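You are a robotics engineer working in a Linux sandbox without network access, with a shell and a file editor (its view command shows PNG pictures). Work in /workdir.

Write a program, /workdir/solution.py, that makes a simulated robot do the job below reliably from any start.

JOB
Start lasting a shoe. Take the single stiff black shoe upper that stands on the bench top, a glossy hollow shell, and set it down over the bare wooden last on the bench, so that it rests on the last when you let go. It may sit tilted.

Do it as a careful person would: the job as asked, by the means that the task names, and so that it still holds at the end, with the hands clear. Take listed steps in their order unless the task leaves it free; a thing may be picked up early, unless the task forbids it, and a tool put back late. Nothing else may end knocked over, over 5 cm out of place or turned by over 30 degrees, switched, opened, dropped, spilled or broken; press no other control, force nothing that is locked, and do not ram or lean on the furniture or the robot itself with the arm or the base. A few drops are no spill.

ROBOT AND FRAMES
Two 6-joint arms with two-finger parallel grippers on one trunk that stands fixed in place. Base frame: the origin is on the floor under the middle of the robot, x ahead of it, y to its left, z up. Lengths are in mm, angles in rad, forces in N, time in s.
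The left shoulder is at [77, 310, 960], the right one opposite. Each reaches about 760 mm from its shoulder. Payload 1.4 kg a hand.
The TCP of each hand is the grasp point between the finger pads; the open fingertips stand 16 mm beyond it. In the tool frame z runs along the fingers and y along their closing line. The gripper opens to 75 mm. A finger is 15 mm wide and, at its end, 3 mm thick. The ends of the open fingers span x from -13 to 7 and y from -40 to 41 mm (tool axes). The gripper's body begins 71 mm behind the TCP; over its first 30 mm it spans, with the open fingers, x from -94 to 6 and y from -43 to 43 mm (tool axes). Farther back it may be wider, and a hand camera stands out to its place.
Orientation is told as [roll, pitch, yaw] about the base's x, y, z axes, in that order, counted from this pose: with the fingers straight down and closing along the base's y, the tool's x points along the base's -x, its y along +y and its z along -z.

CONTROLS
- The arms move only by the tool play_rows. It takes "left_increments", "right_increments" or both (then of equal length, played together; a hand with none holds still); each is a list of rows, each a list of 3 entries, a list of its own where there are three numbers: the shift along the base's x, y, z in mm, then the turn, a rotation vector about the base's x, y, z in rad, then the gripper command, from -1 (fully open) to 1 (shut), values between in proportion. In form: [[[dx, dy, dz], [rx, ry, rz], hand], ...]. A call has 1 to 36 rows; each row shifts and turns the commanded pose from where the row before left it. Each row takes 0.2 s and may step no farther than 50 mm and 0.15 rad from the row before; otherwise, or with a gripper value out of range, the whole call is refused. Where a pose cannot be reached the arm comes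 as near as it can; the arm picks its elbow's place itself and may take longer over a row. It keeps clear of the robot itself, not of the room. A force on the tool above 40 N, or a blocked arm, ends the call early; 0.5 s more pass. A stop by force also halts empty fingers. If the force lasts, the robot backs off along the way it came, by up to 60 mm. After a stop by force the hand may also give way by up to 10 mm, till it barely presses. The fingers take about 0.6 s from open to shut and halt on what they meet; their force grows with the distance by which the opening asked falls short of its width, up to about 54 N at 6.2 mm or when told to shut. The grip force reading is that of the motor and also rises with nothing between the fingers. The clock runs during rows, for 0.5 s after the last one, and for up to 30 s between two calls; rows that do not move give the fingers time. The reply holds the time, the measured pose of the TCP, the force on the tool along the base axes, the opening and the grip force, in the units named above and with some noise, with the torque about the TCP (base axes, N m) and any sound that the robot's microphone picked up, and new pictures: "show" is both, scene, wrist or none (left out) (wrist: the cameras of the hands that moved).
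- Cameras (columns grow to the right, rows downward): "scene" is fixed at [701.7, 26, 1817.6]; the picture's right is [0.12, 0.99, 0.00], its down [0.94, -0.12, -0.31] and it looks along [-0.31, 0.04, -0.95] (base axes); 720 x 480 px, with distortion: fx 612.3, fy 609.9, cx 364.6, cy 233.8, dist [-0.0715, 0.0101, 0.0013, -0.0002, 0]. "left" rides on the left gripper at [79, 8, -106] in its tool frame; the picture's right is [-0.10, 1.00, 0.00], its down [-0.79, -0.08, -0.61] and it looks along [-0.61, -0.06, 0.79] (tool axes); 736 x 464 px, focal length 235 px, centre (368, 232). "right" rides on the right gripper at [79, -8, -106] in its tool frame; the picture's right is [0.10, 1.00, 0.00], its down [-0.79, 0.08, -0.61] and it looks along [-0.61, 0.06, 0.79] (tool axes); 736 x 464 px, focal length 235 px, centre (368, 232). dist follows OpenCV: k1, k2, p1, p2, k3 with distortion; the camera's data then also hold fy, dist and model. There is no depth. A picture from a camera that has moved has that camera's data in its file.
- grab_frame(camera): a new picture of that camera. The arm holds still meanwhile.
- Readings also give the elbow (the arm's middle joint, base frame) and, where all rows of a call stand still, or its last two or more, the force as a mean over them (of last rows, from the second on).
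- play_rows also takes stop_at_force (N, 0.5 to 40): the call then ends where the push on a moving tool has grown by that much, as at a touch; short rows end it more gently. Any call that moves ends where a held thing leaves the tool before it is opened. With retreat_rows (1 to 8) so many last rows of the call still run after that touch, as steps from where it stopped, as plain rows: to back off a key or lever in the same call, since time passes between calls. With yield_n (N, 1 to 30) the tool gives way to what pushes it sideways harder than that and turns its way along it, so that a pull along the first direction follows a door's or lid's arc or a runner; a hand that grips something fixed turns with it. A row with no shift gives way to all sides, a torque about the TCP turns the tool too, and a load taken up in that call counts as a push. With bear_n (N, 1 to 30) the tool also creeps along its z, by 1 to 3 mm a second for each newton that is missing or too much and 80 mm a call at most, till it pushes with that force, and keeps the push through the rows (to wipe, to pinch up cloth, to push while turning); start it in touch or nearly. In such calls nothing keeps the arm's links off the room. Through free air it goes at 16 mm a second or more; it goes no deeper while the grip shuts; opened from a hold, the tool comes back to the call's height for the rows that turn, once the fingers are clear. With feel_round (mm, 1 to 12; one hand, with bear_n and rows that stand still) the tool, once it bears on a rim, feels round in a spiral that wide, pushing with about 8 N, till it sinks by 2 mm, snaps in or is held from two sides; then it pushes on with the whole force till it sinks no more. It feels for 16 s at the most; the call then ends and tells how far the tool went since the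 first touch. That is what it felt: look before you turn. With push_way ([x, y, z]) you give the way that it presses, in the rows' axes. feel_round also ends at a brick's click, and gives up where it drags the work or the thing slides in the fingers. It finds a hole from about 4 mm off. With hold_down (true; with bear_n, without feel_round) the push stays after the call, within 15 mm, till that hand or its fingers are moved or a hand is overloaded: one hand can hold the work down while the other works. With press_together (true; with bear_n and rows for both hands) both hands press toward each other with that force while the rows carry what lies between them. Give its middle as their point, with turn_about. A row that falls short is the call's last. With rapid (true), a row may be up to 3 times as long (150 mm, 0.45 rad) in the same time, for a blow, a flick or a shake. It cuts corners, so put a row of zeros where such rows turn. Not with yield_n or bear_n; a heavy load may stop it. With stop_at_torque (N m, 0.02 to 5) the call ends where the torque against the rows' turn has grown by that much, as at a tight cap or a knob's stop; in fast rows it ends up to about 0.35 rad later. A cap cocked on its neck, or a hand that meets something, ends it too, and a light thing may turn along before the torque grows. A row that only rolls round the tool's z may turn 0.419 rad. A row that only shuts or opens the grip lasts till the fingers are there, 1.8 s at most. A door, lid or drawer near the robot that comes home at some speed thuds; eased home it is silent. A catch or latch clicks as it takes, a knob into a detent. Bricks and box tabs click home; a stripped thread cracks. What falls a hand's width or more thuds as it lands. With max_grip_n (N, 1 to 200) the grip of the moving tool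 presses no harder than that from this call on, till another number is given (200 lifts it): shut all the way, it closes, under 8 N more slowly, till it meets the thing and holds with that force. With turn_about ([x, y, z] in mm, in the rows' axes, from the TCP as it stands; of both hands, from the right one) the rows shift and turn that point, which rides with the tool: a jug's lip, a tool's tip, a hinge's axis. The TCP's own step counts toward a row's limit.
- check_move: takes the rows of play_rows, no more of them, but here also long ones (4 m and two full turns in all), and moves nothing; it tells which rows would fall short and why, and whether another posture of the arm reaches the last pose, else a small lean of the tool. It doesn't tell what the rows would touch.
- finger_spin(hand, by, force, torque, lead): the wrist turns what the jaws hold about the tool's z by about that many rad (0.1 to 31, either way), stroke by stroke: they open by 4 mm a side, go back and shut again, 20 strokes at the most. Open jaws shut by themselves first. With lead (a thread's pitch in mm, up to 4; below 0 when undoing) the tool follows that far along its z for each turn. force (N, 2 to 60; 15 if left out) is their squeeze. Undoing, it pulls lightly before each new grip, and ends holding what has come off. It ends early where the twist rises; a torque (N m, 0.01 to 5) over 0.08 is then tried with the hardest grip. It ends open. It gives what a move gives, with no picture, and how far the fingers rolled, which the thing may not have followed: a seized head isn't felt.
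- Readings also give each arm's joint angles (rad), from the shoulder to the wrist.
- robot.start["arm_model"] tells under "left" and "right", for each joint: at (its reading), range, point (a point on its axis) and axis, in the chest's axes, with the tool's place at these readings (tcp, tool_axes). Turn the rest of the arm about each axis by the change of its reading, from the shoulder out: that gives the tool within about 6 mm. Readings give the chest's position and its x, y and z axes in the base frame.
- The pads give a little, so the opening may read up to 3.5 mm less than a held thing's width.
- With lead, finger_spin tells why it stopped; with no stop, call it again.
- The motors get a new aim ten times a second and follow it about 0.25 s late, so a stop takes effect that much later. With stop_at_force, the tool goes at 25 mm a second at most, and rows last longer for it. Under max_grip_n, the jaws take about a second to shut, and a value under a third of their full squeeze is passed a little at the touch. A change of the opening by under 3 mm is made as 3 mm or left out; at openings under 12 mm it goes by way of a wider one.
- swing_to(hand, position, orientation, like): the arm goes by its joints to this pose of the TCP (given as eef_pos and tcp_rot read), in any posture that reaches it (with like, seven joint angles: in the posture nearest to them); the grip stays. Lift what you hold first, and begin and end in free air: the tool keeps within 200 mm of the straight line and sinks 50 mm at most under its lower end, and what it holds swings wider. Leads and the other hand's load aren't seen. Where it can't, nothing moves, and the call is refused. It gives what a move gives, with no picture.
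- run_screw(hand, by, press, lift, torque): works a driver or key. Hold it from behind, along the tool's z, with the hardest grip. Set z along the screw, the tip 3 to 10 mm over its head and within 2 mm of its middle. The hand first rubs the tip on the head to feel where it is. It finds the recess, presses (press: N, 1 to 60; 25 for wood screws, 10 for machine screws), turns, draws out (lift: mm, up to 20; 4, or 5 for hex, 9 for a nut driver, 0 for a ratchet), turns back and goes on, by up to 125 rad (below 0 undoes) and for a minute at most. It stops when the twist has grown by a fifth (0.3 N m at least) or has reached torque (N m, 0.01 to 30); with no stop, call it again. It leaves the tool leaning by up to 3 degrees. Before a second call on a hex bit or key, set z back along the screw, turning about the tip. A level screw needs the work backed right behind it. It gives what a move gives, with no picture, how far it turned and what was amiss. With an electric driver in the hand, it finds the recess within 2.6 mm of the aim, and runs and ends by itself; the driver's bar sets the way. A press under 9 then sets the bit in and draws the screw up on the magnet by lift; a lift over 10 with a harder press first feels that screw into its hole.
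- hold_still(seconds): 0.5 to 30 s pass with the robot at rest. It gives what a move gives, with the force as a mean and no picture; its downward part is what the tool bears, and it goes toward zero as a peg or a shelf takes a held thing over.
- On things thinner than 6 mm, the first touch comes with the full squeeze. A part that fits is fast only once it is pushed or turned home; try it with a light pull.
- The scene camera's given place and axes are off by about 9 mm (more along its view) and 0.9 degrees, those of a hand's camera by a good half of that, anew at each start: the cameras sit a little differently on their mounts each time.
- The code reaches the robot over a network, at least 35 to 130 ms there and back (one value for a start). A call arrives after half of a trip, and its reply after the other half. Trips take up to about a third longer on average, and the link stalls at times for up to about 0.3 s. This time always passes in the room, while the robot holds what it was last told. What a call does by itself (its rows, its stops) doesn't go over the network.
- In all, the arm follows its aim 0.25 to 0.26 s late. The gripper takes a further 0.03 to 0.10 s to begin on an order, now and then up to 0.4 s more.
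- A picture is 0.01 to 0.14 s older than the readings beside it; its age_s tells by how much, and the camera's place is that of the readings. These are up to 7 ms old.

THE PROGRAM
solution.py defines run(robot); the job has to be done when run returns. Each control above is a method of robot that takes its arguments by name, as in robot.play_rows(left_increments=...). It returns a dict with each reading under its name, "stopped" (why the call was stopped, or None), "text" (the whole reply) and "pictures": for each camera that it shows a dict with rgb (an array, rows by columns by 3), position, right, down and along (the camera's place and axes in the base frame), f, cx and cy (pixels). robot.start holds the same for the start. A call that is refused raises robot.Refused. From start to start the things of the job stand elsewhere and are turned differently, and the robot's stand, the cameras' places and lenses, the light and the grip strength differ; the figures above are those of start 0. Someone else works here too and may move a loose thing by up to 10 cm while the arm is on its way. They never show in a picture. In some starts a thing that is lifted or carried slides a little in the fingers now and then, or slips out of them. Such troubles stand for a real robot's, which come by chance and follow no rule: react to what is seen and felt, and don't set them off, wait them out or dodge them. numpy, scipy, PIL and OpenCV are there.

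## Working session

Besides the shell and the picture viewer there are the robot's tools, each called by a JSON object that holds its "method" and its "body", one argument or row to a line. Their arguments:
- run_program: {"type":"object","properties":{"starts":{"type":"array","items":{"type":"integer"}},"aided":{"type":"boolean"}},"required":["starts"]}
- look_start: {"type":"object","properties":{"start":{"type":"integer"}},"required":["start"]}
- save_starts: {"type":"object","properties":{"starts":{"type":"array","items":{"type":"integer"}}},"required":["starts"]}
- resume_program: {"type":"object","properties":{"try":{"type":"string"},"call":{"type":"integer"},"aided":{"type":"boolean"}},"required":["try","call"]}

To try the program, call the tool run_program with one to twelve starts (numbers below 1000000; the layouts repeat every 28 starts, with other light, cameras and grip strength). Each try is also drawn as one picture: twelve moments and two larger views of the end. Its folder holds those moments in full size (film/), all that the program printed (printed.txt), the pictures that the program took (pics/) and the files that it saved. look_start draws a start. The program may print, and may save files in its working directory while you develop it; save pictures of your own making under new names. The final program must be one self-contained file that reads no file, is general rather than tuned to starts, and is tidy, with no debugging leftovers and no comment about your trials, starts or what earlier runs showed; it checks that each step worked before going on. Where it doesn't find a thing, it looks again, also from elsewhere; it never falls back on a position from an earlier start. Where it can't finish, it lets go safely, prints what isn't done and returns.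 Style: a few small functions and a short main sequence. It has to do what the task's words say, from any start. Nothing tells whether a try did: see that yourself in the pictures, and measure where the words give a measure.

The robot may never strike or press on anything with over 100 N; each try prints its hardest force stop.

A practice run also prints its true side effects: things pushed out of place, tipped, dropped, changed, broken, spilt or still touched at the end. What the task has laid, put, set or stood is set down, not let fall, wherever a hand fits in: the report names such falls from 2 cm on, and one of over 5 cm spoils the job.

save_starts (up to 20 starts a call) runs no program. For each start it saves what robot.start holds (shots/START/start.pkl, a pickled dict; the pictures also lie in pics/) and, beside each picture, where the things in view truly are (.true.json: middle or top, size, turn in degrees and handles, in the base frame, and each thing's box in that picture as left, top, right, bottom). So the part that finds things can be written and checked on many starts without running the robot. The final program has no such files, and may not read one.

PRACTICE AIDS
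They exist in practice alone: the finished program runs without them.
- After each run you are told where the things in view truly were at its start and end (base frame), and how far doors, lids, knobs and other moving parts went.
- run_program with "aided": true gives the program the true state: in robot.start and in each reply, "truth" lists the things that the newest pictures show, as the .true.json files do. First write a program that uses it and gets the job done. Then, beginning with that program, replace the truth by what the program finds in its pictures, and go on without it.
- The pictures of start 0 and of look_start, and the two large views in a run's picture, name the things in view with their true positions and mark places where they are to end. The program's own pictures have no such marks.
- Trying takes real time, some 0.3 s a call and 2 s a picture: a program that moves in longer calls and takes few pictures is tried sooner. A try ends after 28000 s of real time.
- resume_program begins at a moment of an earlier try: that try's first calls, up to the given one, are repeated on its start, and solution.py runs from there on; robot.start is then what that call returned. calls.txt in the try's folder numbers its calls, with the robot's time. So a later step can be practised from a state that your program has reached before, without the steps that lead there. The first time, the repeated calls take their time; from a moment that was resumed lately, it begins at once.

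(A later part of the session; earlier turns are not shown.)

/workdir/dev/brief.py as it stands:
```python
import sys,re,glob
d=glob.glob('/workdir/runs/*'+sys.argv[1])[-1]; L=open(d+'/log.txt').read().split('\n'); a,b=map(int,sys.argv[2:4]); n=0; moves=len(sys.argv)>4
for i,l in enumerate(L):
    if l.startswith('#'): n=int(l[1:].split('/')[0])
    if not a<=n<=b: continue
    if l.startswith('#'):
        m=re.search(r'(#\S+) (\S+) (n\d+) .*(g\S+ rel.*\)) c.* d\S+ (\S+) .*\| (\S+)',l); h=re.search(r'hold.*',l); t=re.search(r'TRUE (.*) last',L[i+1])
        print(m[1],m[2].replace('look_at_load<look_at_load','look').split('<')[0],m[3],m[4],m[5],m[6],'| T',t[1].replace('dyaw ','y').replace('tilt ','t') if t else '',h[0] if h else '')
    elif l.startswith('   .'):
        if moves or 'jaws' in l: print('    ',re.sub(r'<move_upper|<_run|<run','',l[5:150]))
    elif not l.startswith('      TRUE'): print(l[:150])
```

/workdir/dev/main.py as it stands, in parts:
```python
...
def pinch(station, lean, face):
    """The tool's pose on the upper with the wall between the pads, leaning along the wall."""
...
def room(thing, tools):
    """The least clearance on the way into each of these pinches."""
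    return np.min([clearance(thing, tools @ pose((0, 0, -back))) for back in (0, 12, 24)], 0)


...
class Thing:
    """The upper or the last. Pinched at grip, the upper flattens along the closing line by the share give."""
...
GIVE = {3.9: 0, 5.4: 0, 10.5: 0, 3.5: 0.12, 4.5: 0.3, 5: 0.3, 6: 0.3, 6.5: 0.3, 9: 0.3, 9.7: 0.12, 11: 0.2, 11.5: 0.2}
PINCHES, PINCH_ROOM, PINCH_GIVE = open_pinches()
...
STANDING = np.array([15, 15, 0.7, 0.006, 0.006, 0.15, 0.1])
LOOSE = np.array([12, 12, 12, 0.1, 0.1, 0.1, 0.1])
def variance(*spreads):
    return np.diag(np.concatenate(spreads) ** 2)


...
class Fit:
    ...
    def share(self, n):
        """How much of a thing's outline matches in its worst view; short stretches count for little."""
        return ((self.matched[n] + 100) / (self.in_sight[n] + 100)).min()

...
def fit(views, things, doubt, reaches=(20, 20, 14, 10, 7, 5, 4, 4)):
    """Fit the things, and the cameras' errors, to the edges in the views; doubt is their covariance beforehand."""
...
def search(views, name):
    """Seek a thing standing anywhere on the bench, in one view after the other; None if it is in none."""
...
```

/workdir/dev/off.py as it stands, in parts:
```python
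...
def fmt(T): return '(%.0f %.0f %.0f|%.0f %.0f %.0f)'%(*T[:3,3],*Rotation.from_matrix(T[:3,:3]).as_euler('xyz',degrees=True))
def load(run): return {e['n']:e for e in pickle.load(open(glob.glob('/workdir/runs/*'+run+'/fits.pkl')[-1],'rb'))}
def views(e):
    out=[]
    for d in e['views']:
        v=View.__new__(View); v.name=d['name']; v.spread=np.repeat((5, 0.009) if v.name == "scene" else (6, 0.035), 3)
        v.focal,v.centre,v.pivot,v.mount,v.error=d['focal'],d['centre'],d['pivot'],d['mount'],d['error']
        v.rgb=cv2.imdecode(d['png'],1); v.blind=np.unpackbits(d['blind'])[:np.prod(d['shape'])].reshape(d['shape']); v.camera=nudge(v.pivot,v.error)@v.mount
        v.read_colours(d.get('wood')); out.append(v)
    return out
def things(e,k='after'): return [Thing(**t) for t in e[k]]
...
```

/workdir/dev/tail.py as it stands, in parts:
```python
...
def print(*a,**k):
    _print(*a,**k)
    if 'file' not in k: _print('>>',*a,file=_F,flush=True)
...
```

```bash
cd /workdir/dev && python3 brief.py 026_start91 18 45 m | cut -c1-190
```

```text
#18/112 look n2 g0.02 rel(16 4 47|5 16 -0) 0.97 0.58 | T c[26, 5, 69] y3 t19 hold(1 -3 -1|-2 -0 -6)
     113 123.4 jaws<let_go r 3 [560.3, -245.4, 911.6] F [0.6, -0.2, 2.1] w 24.8 0.2 
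     114 125.0 move<let_go r 5 [563.0, -243.2, 915.0] F [1.0, -0.7, -3.7] w 37.8 0.1 
     115 126.2 move<let_go r 3 [565.9, -238.1, 920.2] F [-0.9, -0.5, -4.6] w 49.7 0.1 
     116 127.5 move<let_go r 3 [568.1, -233.0, 924.8] F [-1.1, -0.6, -2.1] w 62.6 0.1 
     117 128.7 move<let_go r 3 [571.4, -229.7, 929.0] F [-0.3, -0.7, -2.5] w 74.9 0.1 
#19/120 caught n1 g0.00 rel(18 3 47|12 16 1) 0.90 0.82 | T c[28, 0, 67] y3 t21 
     121 130.7 move<creep<let_go r 5 [565.0, -231.0, 936.5] F [3.9, 1.4, -2.2] w 74.9 0.1 
     122 132.1 move<creep<let_go r 4 [557.7, -231.7, 943.7] F [7.4, 0.2, -3.5] w 74.9 0.1 
     123 133.3 move<creep<let_go r 3 [551.2, -231.8, 952.4] F [4.8, -0.1, -1.6] w 74.9 0.0 
#20/126 caught n3 g0.00 rel(-12 7 48|14 15 6) 0.95 0.52 | T c[28, 0, 67] y3 t21 
     127 142.2 move<let_go r 4 [549.0, -233.5, 1018.9] F [-3.2, -0.9, -2.7] w 74.9 0.0 
     128 143.0 swing<survey l 1 [235.7, 251.6, 1105.7] F [0.9, -0.3, 1.5] w 74.5 0.0 
     129 148.6 swing<survey r 25 [238.4, -250.6, 1103.8] F [0.3, 0.9, -1.2] w 74.9 0.0 
#21/132 survey n3 g0.00 rel(-8 5 45|12 17 5) 0.91 0.45 | T c[28, 0, 67] y3 t21 
PLAN right 15 None near/far 425 730
     133 158.3 jaws<pick r 3 [237.2, -250.0, 1105.1] F [0.5, -0.8, -1.3] w 26.6 0.0 
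     134 164.0 swing<pick r 26 [488.7, -215.4, 994.6] F [-1.9, -1.7, 3.2] w 26.6 0.1 
     135 165.4 move<pick r 4 [487.5, -210.9, 944.1] F [0.9, 0.0, 3.4] w 26.6 0.0 
#22/138 pick n2 g0.00 rel(7 5 49|12 15 4) 0.96 0.70 | T c[28, 0, 67] y3 t21 
     139 167.2 move<pick r 3 [526.4, -221.7, 918.0] F [-5.9, -2.3, 1.8] w 26.6 0.0 
#23/142 pick n2 g0.00 rel(4 5 49|11 15 5) 1.00 0.59 | T c[28, 0, 67] y3 t21 
     143 168.7 move<creep<pick r 2 [526.9, -222.0, 917.6] F [0.7, 0.9, 1.5] w 26.6 0.0 
     144 170.1 move<creep<pick r 4 [537.1, -229.0, 908.9] F [-4.3, -0.1, 2.5] w 26.6 0.0 
     145 171.5 move<creep<pick r 4 [549.4, -231.5, 908.1] F [-3.4, -0.1, 1.2] w 26.6 0.1 
     146 173.0 move<creep<pick r 5 [562.2, -237.4, 902.2] F [-3.6, 0.2, 1.9] w 26.6 0.0 
     147 175.4 jaws<pick r 3 [567.2, -237.0, 908.1] F [0.0, 1.0, 2.5] w 1.8 15.5 
     148 177.2 move<pick r 6 [562.9, -238.6, 932.3] F [1.9, 0.0, -5.1] w 1.8 15.4 
#24/151 look n1 g0.04 rel(14 -2 74|6 14 1) 1.00 0.83 | T c[33, -5, 95] y-1 t17 hold(1 -1 1|-1 -0 -6)
     152 184.2 move<carry r 30 [567.6, -247.8, 951.1] F [4.3, -0.5, 0.0] w 1.8 15.6 
#25/155 look n2 g0.03 rel(21 -3 98|0 -1 -0) 0.95 0.80 | T c[30, 0, 120] y-2 t0 hold(2 -2 0|-2 0 -6)
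     156 186.8 move<creep<set_down r 8 [567.7, -246.1, 948.1] F [1.9, -0.8, 1.9] w 1.8 15.4 
     157 188.8 move<creep<set_down r 7 [566.1, -243.1, 944.8] F [0.2, -0.1, 2.0] w 1.8 15.5 
     158 190.6 move<creep<set_down r 6 [564.7, -240.9, 940.6] F [0.5, 0.8, 2.6] w 1.8 15.7 
     159 192.3 move<creep<set_down r 6 [564.3, -239.0, 936.8] F [0.6, -0.7, 1.7] w 1.8 14.9 
#26/162 look n1 g0.04 rel(15 -2 80|9 16 1) 0.99 0.87 | T c[28, -4, 101] y-1 t19 hold(2 -2 -1|-2 0 -6)
     163 194.1 move<creep<set_down r 4 [564.4, -238.5, 925.0] F [-0.1, 0.2, 2.3] w 1.8 15.8 
     164 195.5 move<creep<set_down r 4 [563.2, -240.7, 912.1] F [0.3, 0.2, 1.8] w 1.8 15.4 
#27/167 look n2 g0.04 rel(13 -0 53|8 16 1) 1.00 0.73 | T c[29, -4, 75] y0 t20 hold(1 -2 -0|-1 -0 -6)
     168 197.5 move<set_down r 5 [561.7, -237.0, 911.6] F [0.3, -2.3, -4.1] w 1.8 15.4 
     169 198.7 move<set_down r 3 [561.9, -241.1, 910.7] F [-1.5, 0.0, -2.2] w 1.8 15.1 
     170 200.3 move<set_down r 5 [562.7, -238.1, 908.8] F [-3.6, -0.5, 2.7] w 1.8 15.3 
     171 201.5 move<set_down r 3 [562.9, -238.1, 903.5] F [-2.2, -0.3, 2.9] w 1.8 15.2 
#28/174 look n2 g0.05 rel(14 -2 44|8 16 1) 1.00 0.75 | T c[30, -4, 67] y0 t20 hold(2 -2 -0|-1 0 -6)
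     175 203.3 jaws<let_go r 3 [563.0, -238.3, 902.7] F [-0.6, -0.5, 1.8] w 24.8 0.1 
     176 204.7 move<let_go r 4 [566.0, -234.5, 906.7] F [-3.4, -1.2, 0.5] w 37.8 0.2 
     177 205.9 move<let_go r 3 [569.5, -231.1, 910.8] F [-3.0, -2.2, 0.3] w 49.7 0.0 
     178 207.1 move<let_go r 3 [572.3, -226.6, 915.4] F [-4.3, -2.0, -0.3] w 62.6 0.2 
     179 208.4 move<let_go r 3 [576.5, -222.7, 918.5] F [-2.9, -2.8, 0.3] w 74.9 0.0 
#29/182 caught n2 g0.00 rel(16 -4 46|17 16 2) 0.93 0.69 | T c[30, -9, 66] y1 t25 
     183 210.3 move<creep<let_go r 4 [570.9, -222.4, 928.4] F [4.3, 0.8, -1.2] w 74.9 0.0 
     184 211.4 move<creep<let_go r 3 [565.5, -219.9, 933.9] F [4.9, 0.9, -2.4] w 74.9 0.0 
     185 212.6 move<creep<let_go r 3 [559.3, -221.2, 940.8] F [3.0, 1.5, -0.9] w 74.9 0.1 
#30/188 caught n1 g0.00 rel(18 -4 47|19 15 1) 0.94 0.81 | T c[30, -9, 66] y1 t25 
     189 214.4 move<let_go r 4 [559.1, -220.7, 1010.3] F [-0.5, -0.6, -4.0] w 74.9 0.0 
     190 215.2 swing<survey l 1 [235.3, 251.5, 1105.3] F [-0.1, -0.7, -0.2] w 74.5 0.0 
     191 221.0 swing<survey r 26 [236.9, -248.6, 1104.7] F [0.1, 0.9, -1.2] w 74.9 0.1 
#31/194 survey n1 g0.00 rel(16 -4 43|19 17 1) 0.86 0.95 | T c[30, -9, 66] y1 t25 
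PLAN right 16 None near/far 425 730
     195 226.1 jaws<pick r 3 [235.9, -249.3, 1106.0] F [-0.2, 1.0, -1.6] w 27.0 0.1 
     196 231.6 swing<pick r 25 [506.3, -213.7, 1002.7] F [-0.8, -1.8, 1.3] w 27.0 0.0 
     197 233.0 move<pick r 4 [506.9, -212.3, 950.4] F [0.9, 0.3, 2.6] w 27.0 0.2 
#32/200 pick n1 g0.00 rel(21 -4 51|19 16 -1) 0.87 0.83 | T c[30, -9, 66] y1 t25 
     201 234.6 move<pick r 3 [538.5, -217.9, 916.6] F [-8.0, -1.6, 1.9] w 27.0 0.0 
#33/204 pick n1 g0.00 rel(19 -5 49|19 16 -1) 1.00 0.86 | T c[30, -9, 66] y1 t25 
     205 236.0 move<creep<pick r 2 [541.3, -218.9, 915.1] F [-2.0, -0.3, 0.2] w 27.0 0.1 
     206 237.4 move<creep<pick r 4 [552.0, -224.8, 908.3] F [-4.8, -0.6, 1.2] w 27.0 0.0 
     207 238.7 move<creep<pick r 4 [563.4, -228.5, 902.1] F [-3.5, -0.4, 1.0] w 27.0 0.0 
     208 240.1 move<creep<pick r 4 [574.7, -235.4, 897.1] F [-4.4, 0.1, 1.0] w 27.0 0.1 
     209 243.0 jaws<pick r 3 [580.8, -235.2, 903.3] F [-0.3, 0.2, -0.7] w 0.7 60.1 
     210 244.8 move<pick r 6 [574.8, -235.8, 924.5] F [3.6, 1.2, -2.7] w 1.4 19.8 
#34/213 look n2 g0.00 rel(20 -17 64|16 14 -4) 0.97 0.78 | T c[31, -21, 82] y-3 t22 hold(-9 -2 -7|-1 -1 -5)
     214 252.2 move<carry r 32 [565.9, -268.7, 960.8] F [4.9, 1.7, -0.1] w 1.4 19.8 
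#35/217 look n1 g0.00 rel(17 2 98|-2 -1 -1) 0.95 0.83 | T c[23, 6, 120] y0 t3 hold(-8 -1 -7|-1 -0 -6)
     218 254.4 move<creep<set_down r 6 [563.8, -264.4, 958.0] F [4.0, -0.2, -0.7] w 1.4 19.8 
     219 256.4 move<creep<set_down r 7 [559.9, -261.0, 956.8] F [4.2, 0.2, -0.1] w 1.4 19.4 
     220 258.6 move<creep<set_down r 8 [558.2, -259.7, 953.1] F [0.6, -0.3, 2.1] w 1.4 19.1 
     221 260.4 move<creep<set_down r 6 [557.2, -254.3, 952.3] F [2.8, -0.4, 1.2] w 1.4 19.7 
#36/224 look n1 g0.00 rel(14 5 81|5 16 0) 0.99 0.91 | T c[24, 6, 100] y2 t19 hold(-8 -1 -7|-1 -0 -6)
     225 262.1 move<creep<set_down r 4 [556.1, -253.5, 939.8] F [-0.5, -0.4, 2.5] w 1.4 19.2 
     226 263.5 move<creep<set_down r 4 [556.1, -253.8, 926.6] F [0.1, 0.3, 1.7] w 1.4 19.3 
#37/229 look n2 g0.00 rel(14 5 56|5 17 1) 0.96 0.58 | T c[25, 5, 75] y3 t19 hold(-8 -1 -7|-1 -0 -6)
     230 265.4 move<set_down r 3 [555.0, -252.0, 923.7] F [-2.0, 0.0, 2.5] w 1.4 19.9 
     231 266.6 move<set_down r 3 [556.1, -254.8, 924.9] F [-2.9, 0.1, 0.8] w 1.4 18.9 
     232 267.8 move<set_down r 3 [555.1, -251.6, 918.1] F [-0.7, 0.2, 2.0] w 1.4 19.3 
     233 268.8 move<set_down r 2 [555.5, -254.0, 916.1] F [-0.9, 0.6, 4.3] w 1.4 18.5 
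#38/236 look n2 g0.04 rel(11 6 48|5 16 6) 0.97 0.61 | T c[27, 4, 67] y3 t18 hold(-7 -1 -7|-2 0 -6)
     237 272.3 move<set_down r 12 [554.2, -254.0, 924.5] F [-1.1, -1.7, -4.3] w 1.4 19.0 
     238 273.7 move<set_down r 4 [552.3, -254.7, 921.8] F [-1.1, 0.6, -0.4] w 1.4 19.3 
     239 274.9 move<set_down r 3 [554.9, -256.2, 920.3] F [-0.3, 1.2, 2.5] w 1.4 19.0 
     240 276.0 move<set_down r 3 [553.5, -253.5, 915.2] F [-0.1, 0.0, 3.4] w 1.4 18.6 
#39/243 look n2 g0.08 rel(18 -3 46|5 16 1) 0.98 0.70 | T c[30, 4, 65] y-3 t19 hold(-7 -1 -8|-2 0 -6)
     244 278.5 move<set_down r 7 [549.6, -262.3, 925.5] F [3.0, 1.8, -1.6] w 1.4 19.5 
     245 279.7 move<set_down r 3 [547.2, -262.5, 920.4] F [-0.9, -0.1, 0.5] w 1.4 19.7 
     246 280.7 move<set_down r 2 [548.7, -259.3, 918.2] F [-2.8, -1.4, 1.0] w 1.4 19.4 
     247 281.8 move<set_down r 3 [550.6, -262.0, 914.8] F [-2.0, 0.4, 2.6] w 1.4 18.0 
#40/250 look n2 g0.08 rel(16 3 46|5 16 0) 0.97 0.63 | T c[28, 9, 65] y-3 t19 hold(-8 -1 -8|-2 -0 -6)
     251 284.2 move<set_down r 7 [551.4, -262.8, 927.5] F [-0.1, 1.0, -2.1] w 1.4 19.8 
     252 286.0 move<set_down r 6 [550.7, -264.1, 922.3] F [-1.0, 0.6, 1.3] w 1.4 19.5 
     253 287.2 move<set_down r 3 [548.6, -263.5, 918.0] F [-1.5, -0.9, 2.9] w 1.4 19.3 
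     254 288.2 move<set_down r 2 [549.4, -263.5, 915.3] F [-0.8, -0.4, 2.1] w 1.4 18.4 
#41/257 look n3 g0.10 rel(12 16 46|5 16 6) 0.97 0.54 | T c[26, 13, 65] y-2 t19 hold(-9 -1 -7|-2 -1 -5)
     258 298.0 move<set_down r 9 [554.6, -259.1, 922.0] F [-5.4, -1.6, 0.3] w 1.4 19.3 
     259 299.0 move<set_down r 2 [555.4, -258.9, 923.5] F [-0.4, 0.2, -2.2] w 1.4 19.5 
     260 300.4 move<set_down r 4 [555.7, -259.1, 921.2] F [-0.3, -0.3, 1.7] w 1.4 18.6 
     261 301.6 move<set_down r 3 [555.2, -258.3, 914.8] F [-2.2, -2.2, 1.4] w 1.4 18.3 
#42/264 look n3 g0.09 rel(-961 -246 45|4 16 -174) 0.98 0.85 | T c[29, 1, 65] y-8 t18 hold(-7 -1 -8|-3 -0 -6)
Setback the upper does not come down where it should
     265 313.2 move<put_back<clear_hands r 30 [580.2, -289.4, 894.1] F [-3.8, 0.7, -1.2] w 1.4 19.3 
     266 314.8 move<creep<put_back r 5 [582.1, -286.9, 888.7] F [-2.6, -0.2, 3.3] w 1.4 18.5 
     267 316.4 move<creep<put_back r 5 [584.6, -289.1, 882.0] F [-0.9, -0.3, 4.0] w 1.1 16.9 
     268 318.2 move<creep<put_back r 6 [588.3, -286.4, 881.3] F [-4.0, -1.3, 8.1] w 1.1 15.7 
     269 319.6 jaws<let_go<clear_hands r 3 [594.4, -281.2, 891.5] F [-2.5, -0.8, 8.0] w 24.8 0.0 
     270 322.3 move<let_go<clear_hands r 11 [585.0, -277.5, 901.6] F [0.5, -0.2, 0.2] w 37.4 0.0 
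     271 324.3 move<let_go<clear_hands r 7 [597.0, -271.8, 899.2] F [-4.6, -0.5, 3.8] w 50.4 0.0 
     272 325.5 move<let_go<clear_hands r 3 [601.9, -271.4, 905.0] F [-6.4, 1.6, 4.1] w 61.9 0.0 
     273 326.7 move<let_go<clear_hands r 3 [606.5, -269.6, 910.4] F [-4.4, 0.4, 4.0] w 74.9 0.2 
#43/276 caught n8 g0.00 rel(-895 -271 2|0 0 -161) 0.47 0.55 | T c[-20, 1, 45] y2 t9 
     277 329.1 move<creep<let_go r 5 [601.7, -275.7, 913.7] F [5.1, 2.5, 1.2] w 74.9 0.0 
     278 330.9 move<creep<let_go r 6 [590.4, -280.4, 915.9] F [6.8, 1.3, 1.6] w 74.5 0.1 
     279 333.1 move<creep<let_go r 8 [576.2, -286.3, 917.5] F [4.2, 2.0, 3.7] w 74.5 0.1 
#44/282 caught n8 g0.00 rel(-896 -293 2|0 0 -167) 0.54 0.59 | T c[-18, 5, 43] y2 t7 
     283 335.9 move<creep<let_go r 7 [569.5, -288.0, 920.4] F [3.6, 2.5, 4.2] w 74.5 0.0 
     284 338.3 move<creep<let_go r 9 [566.8, -289.8, 920.5] F [-2.5, 1.9, 5.8] w 74.5 0.0 
#45/287 caught n8 g0.00 rel(-900 -299 2|0 0 -169) 0.52 0.63 | T c[-16, 6, 42] y1 t6 
     288 341.3 move<creep<let_go r 8 [559.6, -292.7, 923.7] F [-0.9, 1.9, 8.1] w 74.5 0.1 
```

```bash
cd /workdir/dev && cat off.py show.py | head -80; python3 show.py 026_start91 0.62 20 21 42
```

```text
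import pickle,glob,cv2,numpy as np, main as M
from main import *
def fmt(T): return '(%.0f %.0f %.0f|%.0f %.0f %.0f)'%(*T[:3,3],*Rotation.from_matrix(T[:3,:3]).as_euler('xyz',degrees=True))
def load(run): return {e['n']:e for e in pickle.load(open(glob.glob('/workdir/runs/*'+run+'/fits.pkl')[-1],'rb'))}
def views(e):
    out=[]
    for d in e['views']:
        v=View.__new__(View); v.name=d['name']; v.spread=np.repeat((5, 0.009) if v.name == "scene" else (6, 0.035), 3)
        v.focal,v.centre,v.pivot,v.mount,v.error=d['focal'],d['centre'],d['pivot'],d['mount'],d['error']
        v.rgb=cv2.imdecode(d['png'],1); v.blind=np.unpackbits(d['blind'])[:np.prod(d['shape'])].reshape(d['shape']); v.camera=nudge(v.pivot,v.error)@v.mount
        v.read_colours(d.get('wood')); out.append(v)
    return out
def things(e,k='after'): return [Thing(**t) for t in e[k]]
def true_rel(e):
    L,U=e['truth']['L'],e['truth']['U']; T=level(*L['centre'][:2],np.radians(L['yaw']))
    return apply(np.linalg.inv(T),np.array(U['centre'],float)).round(),(U['yaw']-L['yaw']+180)%360-180,U['tilt']
def overlay(view,things,dot=1):
    im=(255*(view.rgb/255.)**0.6).astype(np.uint8)
    depths={t.name:view.draw(t) for t in things}
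    for t in things:
        for p in view.outline(t,depths)[1]: cv2.circle(im,tuple(int(v) for v in np.round(p)),dot,(255,0,0) if t.name=='upper' else (0,255,0),-1)
    out=np.zeros((480,736,3),np.uint8); h,w=min(480,im.shape[0]),min(736,im.shape[1]); out[:h,:w]=im[:h,:w]
    return out
import json
class Fake:
    def __init__(s,n): s.start=pickle.load(open(f'/workdir/shots/{n}/start.pkl','rb'))
def layout(n):
    cell=Cell(Fake(n)); T=json.load(open(glob.glob(f'/workdir/shots/{n}/pics/*scene.true.json')[0]))['things']
    g=lambda k:[level(*t['centre'][:2],np.radians(t['yaw'])) for t in T if k in t['name']][0]
    cell.upper,cell.last=Thing('upper',g('stiffened')),Thing('last',g('flat last'))
    v=View('scene',cell.robot.start['pictures']['scene'],camera_pose(cell.robot.start['pictures']['scene']),np.eye(4),np.zeros(6),cell.arms.values(),None)
    cell.map_bench(v); return cell
import sys,cv2,glob,numpy as np
run=glob.glob('/workdir/runs/*'+sys.argv[1])[-1] if not sys.argv[1].startswith('/') else sys.argv[1]
scale=float(sys.argv[2]); ims=[cv2.imread(f'{run}/o{int(n):02d}.jpg') for n in sys.argv[3:]]
w=max(i.shape[1] for i in ims); M=np.vstack([np.pad(i,((0,0),(0,w-i.shape[1]),(0,0))) for i in ims])
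cv2.imwrite('/workdir/dev/a.png',cv2.resize(M,None,fx=scale,fy=scale,interpolation=cv2.INTER_AREA))
```

View /workdir/dev/a.png

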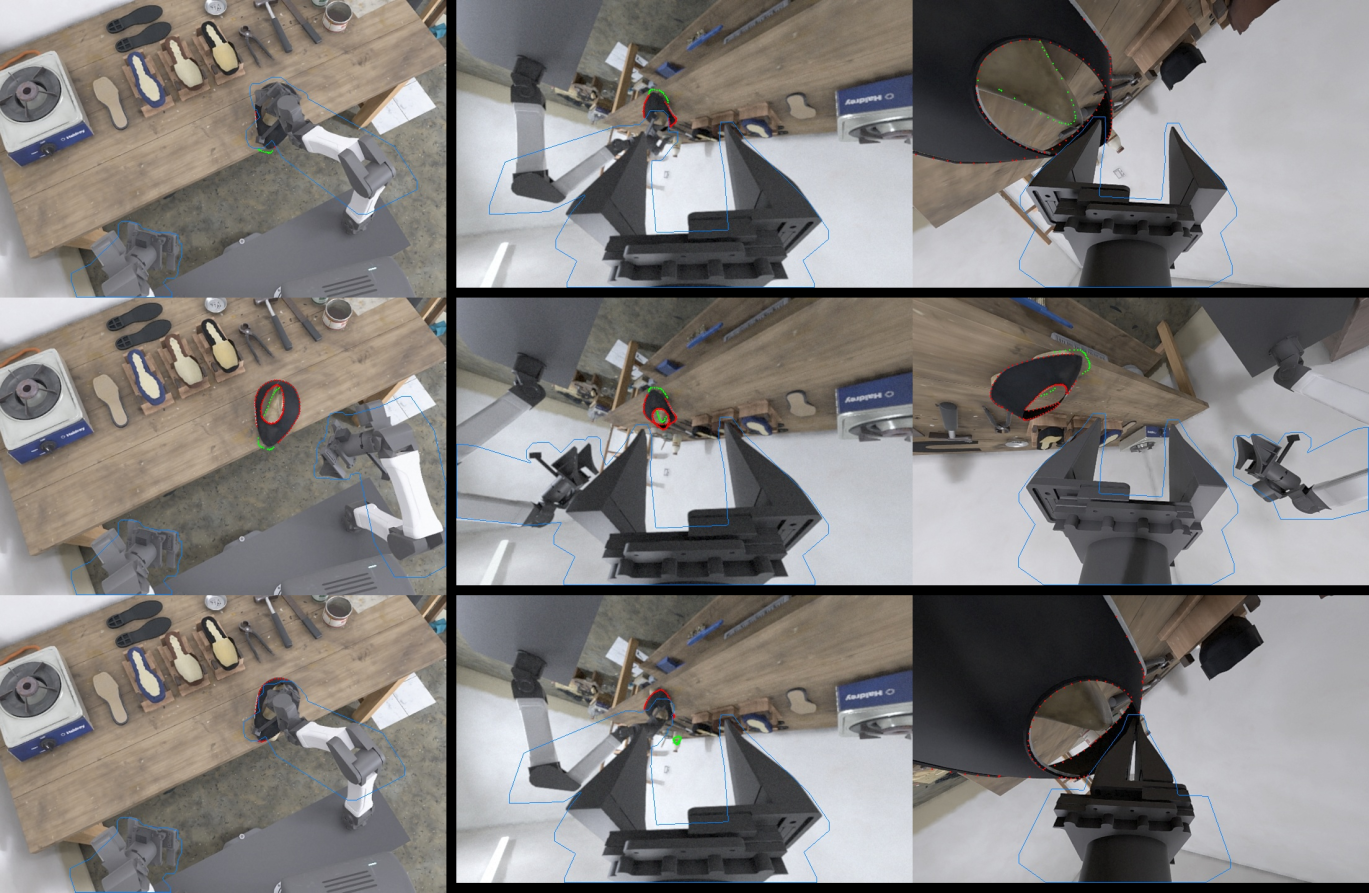

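```bash
cd /workdir/dev && cat > t1.py <<'E'
from off import *
L=load('026_start91')
for n in (20,21,41,42):
    e=L[n]; V=views(e); U,La=things(e,'before'); U=things(e)[0]
    prev=things(L[n-1])[1]
    print(n,'prev',fmt(prev.pose),'true',e['truth']['L']['centre'],e['truth']['L']['yaw'])
    sp=[v.spread*0.1 for v in V]
    for name,last,s in (('tight',prev,0.05*STANDING),('wide',prev,STANDING),('search',search(V,'last'),STANDING)):
        if last is None: print(name,None); continue
        f=fit(V,[U,last],variance(LOOSE,s,*sp))
        print('  ',name,fmt(f.things[1].pose),'share %.2f'%f.share(1),f.matched[1].round(),f.in_sight[1].round())
E
python3 t1.py
```

```text
20 prev (528 -274 799|0 1 140) true [528.0, -277.0, 839.0] 138.0
   tight (528 -274 799|0 1 140) share 0.50 [ 0.  0. 71.] [  0.   0. 241.]
   wide (504 -245 799|0 1 134) share 0.43 [ 34.   0. 138.] [ 77. 133. 237.]
search None
21 prev (508 -252 799|0 1 137) true [528.0, -277.0, 839.0] 138.0
   tight (508 -252 799|0 1 137) share 0.47 [102.  59.  68.] [232. 237. 238.]
   wide (516 -263 799|0 1 141) share 0.67 [117. 104. 115.] [165. 205. 208.]
   search (1240 -945 800|-0 -0 -59) share 0.69 [  0. 158.   0.] [  0. 272.   0.]
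41 prev (519 -281 799|0 1 134) true [528.0, -277.0, 839.0] 138.0
   tight (519 -281 799|0 1 134) share 0.71 [  0.   0. 147.] [  0.  41. 222.]
   wide (517 -281 799|0 1 134) share 0.73 [  0.   0. 146.] [  0.  37. 231.]
   search (1239 -937 800|0 -0 -56) share 0.45 [  0. 212.   0.] [  0. 314. 122.]
42 prev (523 -273 799|0 1 130) true [528.0, -278.0, 839.0] 138.0
   tight (523 -273 799|0 1 130) share 0.54 [ 0. 30. 52.] [  0.  50. 182.]
   wide (519 -259 799|0 1 124) share 0.58 [ 0. 52. 46.] [  9. 127. 150.]
   search (1236 -938 800|0 -0 -57) share 0.81 [  0. 238.   0.] [  0. 315.   0.]
```

```bash
cd /workdir/dev && cp main.py v5.py && cat > t1.py <<'E'
from main import *
ch=np.array(list(product(GIVE, range(-50, 51, 10), (1, -1))))
P=np.array([pinch(s,np.radians(l),f) for s,l,f in ch]); g=room(Thing("upper",np.eye(4)),P)
for k,(c,gg) in enumerate(zip(ch[g>7.5],g[g>7.5])):
    if k<24: print(k,c,round(gg,1))
print(len(PINCHES))
E
python3 t1.py; cat plans.py; time python3 plans.py
```

```text
0 [  3.9 -40.    1. ] 8.9
1 [  3.9 -30.    1. ] 11.5
2 [  3.9 -20.    1. ] 11.9
3 [ 3.9  0.  -1. ] 10.5
4 [ 3.9 10.  -1. ] 11.1
5 [ 3.9 20.  -1. ] 8.2
6 [  5.4 -20.    1. ] 9.6
7 [  5.4 -10.    1. ] 11.7
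8 [5.4 0.  1. ] 11.2
9 [ 5.4 10.   1. ] 8.5
10 [ 5.4 20.  -1. ] 12.0
11 [ 5.4 30.  -1. ] 11.8
12 [ 5.4 40.  -1. ] 11.3
13 [ 5.4 50.  -1. ] 10.4
14 [ 10.5 -50.    1. ] 9.3
15 [ 10.5 -40.    1. ] 10.5
16 [ 10.5 -30.    1. ] 11.2
17 [ 10.5 -20.    1. ] 7.6
18 [ 10.5 -10.   -1. ] 8.4
19 [10.5  0.  -1. ] 10.3
20 [10.5 10.  -1. ] 8.8
21 [  3.5 -40.    1. ] 8.8
22 [  3.5 -30.    1. ] 9.7
23 [  3.5 -20.    1. ] 9.7
73
import time,sys
from off import *
print(len(PINCHES),(PINCH_GIVE==0).sum())
for n in range(20):
    t=time.time(); cell=layout(n); out=[]
    for k in range(5):
        m=plan(cell)
        if not m: out.append('NONE'); break
        arm,load,spot=m; i=int(np.argmin(np.abs(PINCHES-load).sum((1,2)))); g=cell.last.pose@SEAT if spot is None else spot; a=list(cell.arms).index(arm.name)*len(PINCHES)+i
        out.append('%s%d%s m%.2f/%.2f/%.2f %s'%(arm.name[0],i,'*'*int(PINCH_GIVE[i]*10),ease(cell,cell.upper.pose)[a],route(cell,arm,load,cell.upper.pose,g)[1],ease(cell,g)[a],'LAST' if spot is None else '(%.0f %.0f %.0f)'%(*spot[:2,3],np.degrees(heading(spot)))))
        if spot is None: break
        cell.upper=Thing('upper',spot)
    re=''
    for C in (pose((14,-8,38),Rotation.from_euler('xyz',(35,14,3),degrees=True).as_matrix()),pose((8,16,41),Rotation.from_euler('xyz',(-24,14,3),degrees=True).as_matrix())):
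        cell.upper=Thing('upper',cell.last.pose@C); m=plan(cell); re+='-' if not m else 'D' if m[2] is None else 's'
    print(n,re,' > '.join(out),flush=True)
73 21
0 DD l14 m0.21/0.17/0.17 LAST
1 DD l19 m0.25/0.25/0.25 (545 120 105) > l48*** m0.27/0.38/0.27 (545 120 -135) > r13 m0.24/0.24/0.26 LAST
2 DD l20 m0.19/0.25/0.19 (570 0 90) > r20 m0.19/0.24/0.19 LAST
3 DD l13 m0.26/0.42/0.26 LAST
4 -D r0 m0.20/0.49/0.11 LAST
5 DD l16 m0.29/0.29/0.29 LAST
6 sD l63* m0.24/0.20/0.20 (515 40 15) > r6 m0.23/0.25/0.23 LAST
7 DD l16 m0.29/0.31/0.29 (550 0 135) > r16 m0.29/0.37/0.29 LAST
8 DD l12 m0.29/0.48/0.29 (490 80 -135) > r12 m0.29/0.46/0.29 LAST
9 -D r53*** m0.20/0.17/0.17 (575 -40 150) > r20 m0.19/0.20/0.19 LAST
10 DD l13 m0.26/0.32/0.26 LAST
11 DD r26*** m0.24/0.29/0.24 (520 80 -30) > r4 m0.28/0.33/0.28 LAST
12 DD l66** m0.26/0.33/0.26 (495 160 135) > l14 m0.21/0.29/0.21 LAST
13 DD l6 m0.23/0.25/0.23 (530 40 -45) > r1 m0.30/0.33/0.30 LAST
14 -D l22* m0.23/0.23/0.23 (605 120 -90) > l3 m0.26/0.40/0.26 (545 120 -165) > r14 m0.20/0.20/0.21 LAST
15 sD l11 m0.31/0.50/0.31 (455 80 -135) > r11 m0.31/0.34/0.31 LAST
16 DD l63* m0.27/0.37/0.27 (500 80 15) > r1 m0.30/0.34/0.30 (500 80 -30) > r4 m0.28/0.35/0.28 LAST
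17 DD r1 m0.30/0.33/0.30 LAST
18 DD l71** m0.18/0.31/0.18 (500 40 45) > r0 m0.20/0.28/0.20 LAST
19 sD l4 m0.28/0.39/0.28 (490 160 -90) > r12 m0.28/0.26/0.29 LAST
real	0m31.406s
user	0m29.764s
sys	0m1.840s
```

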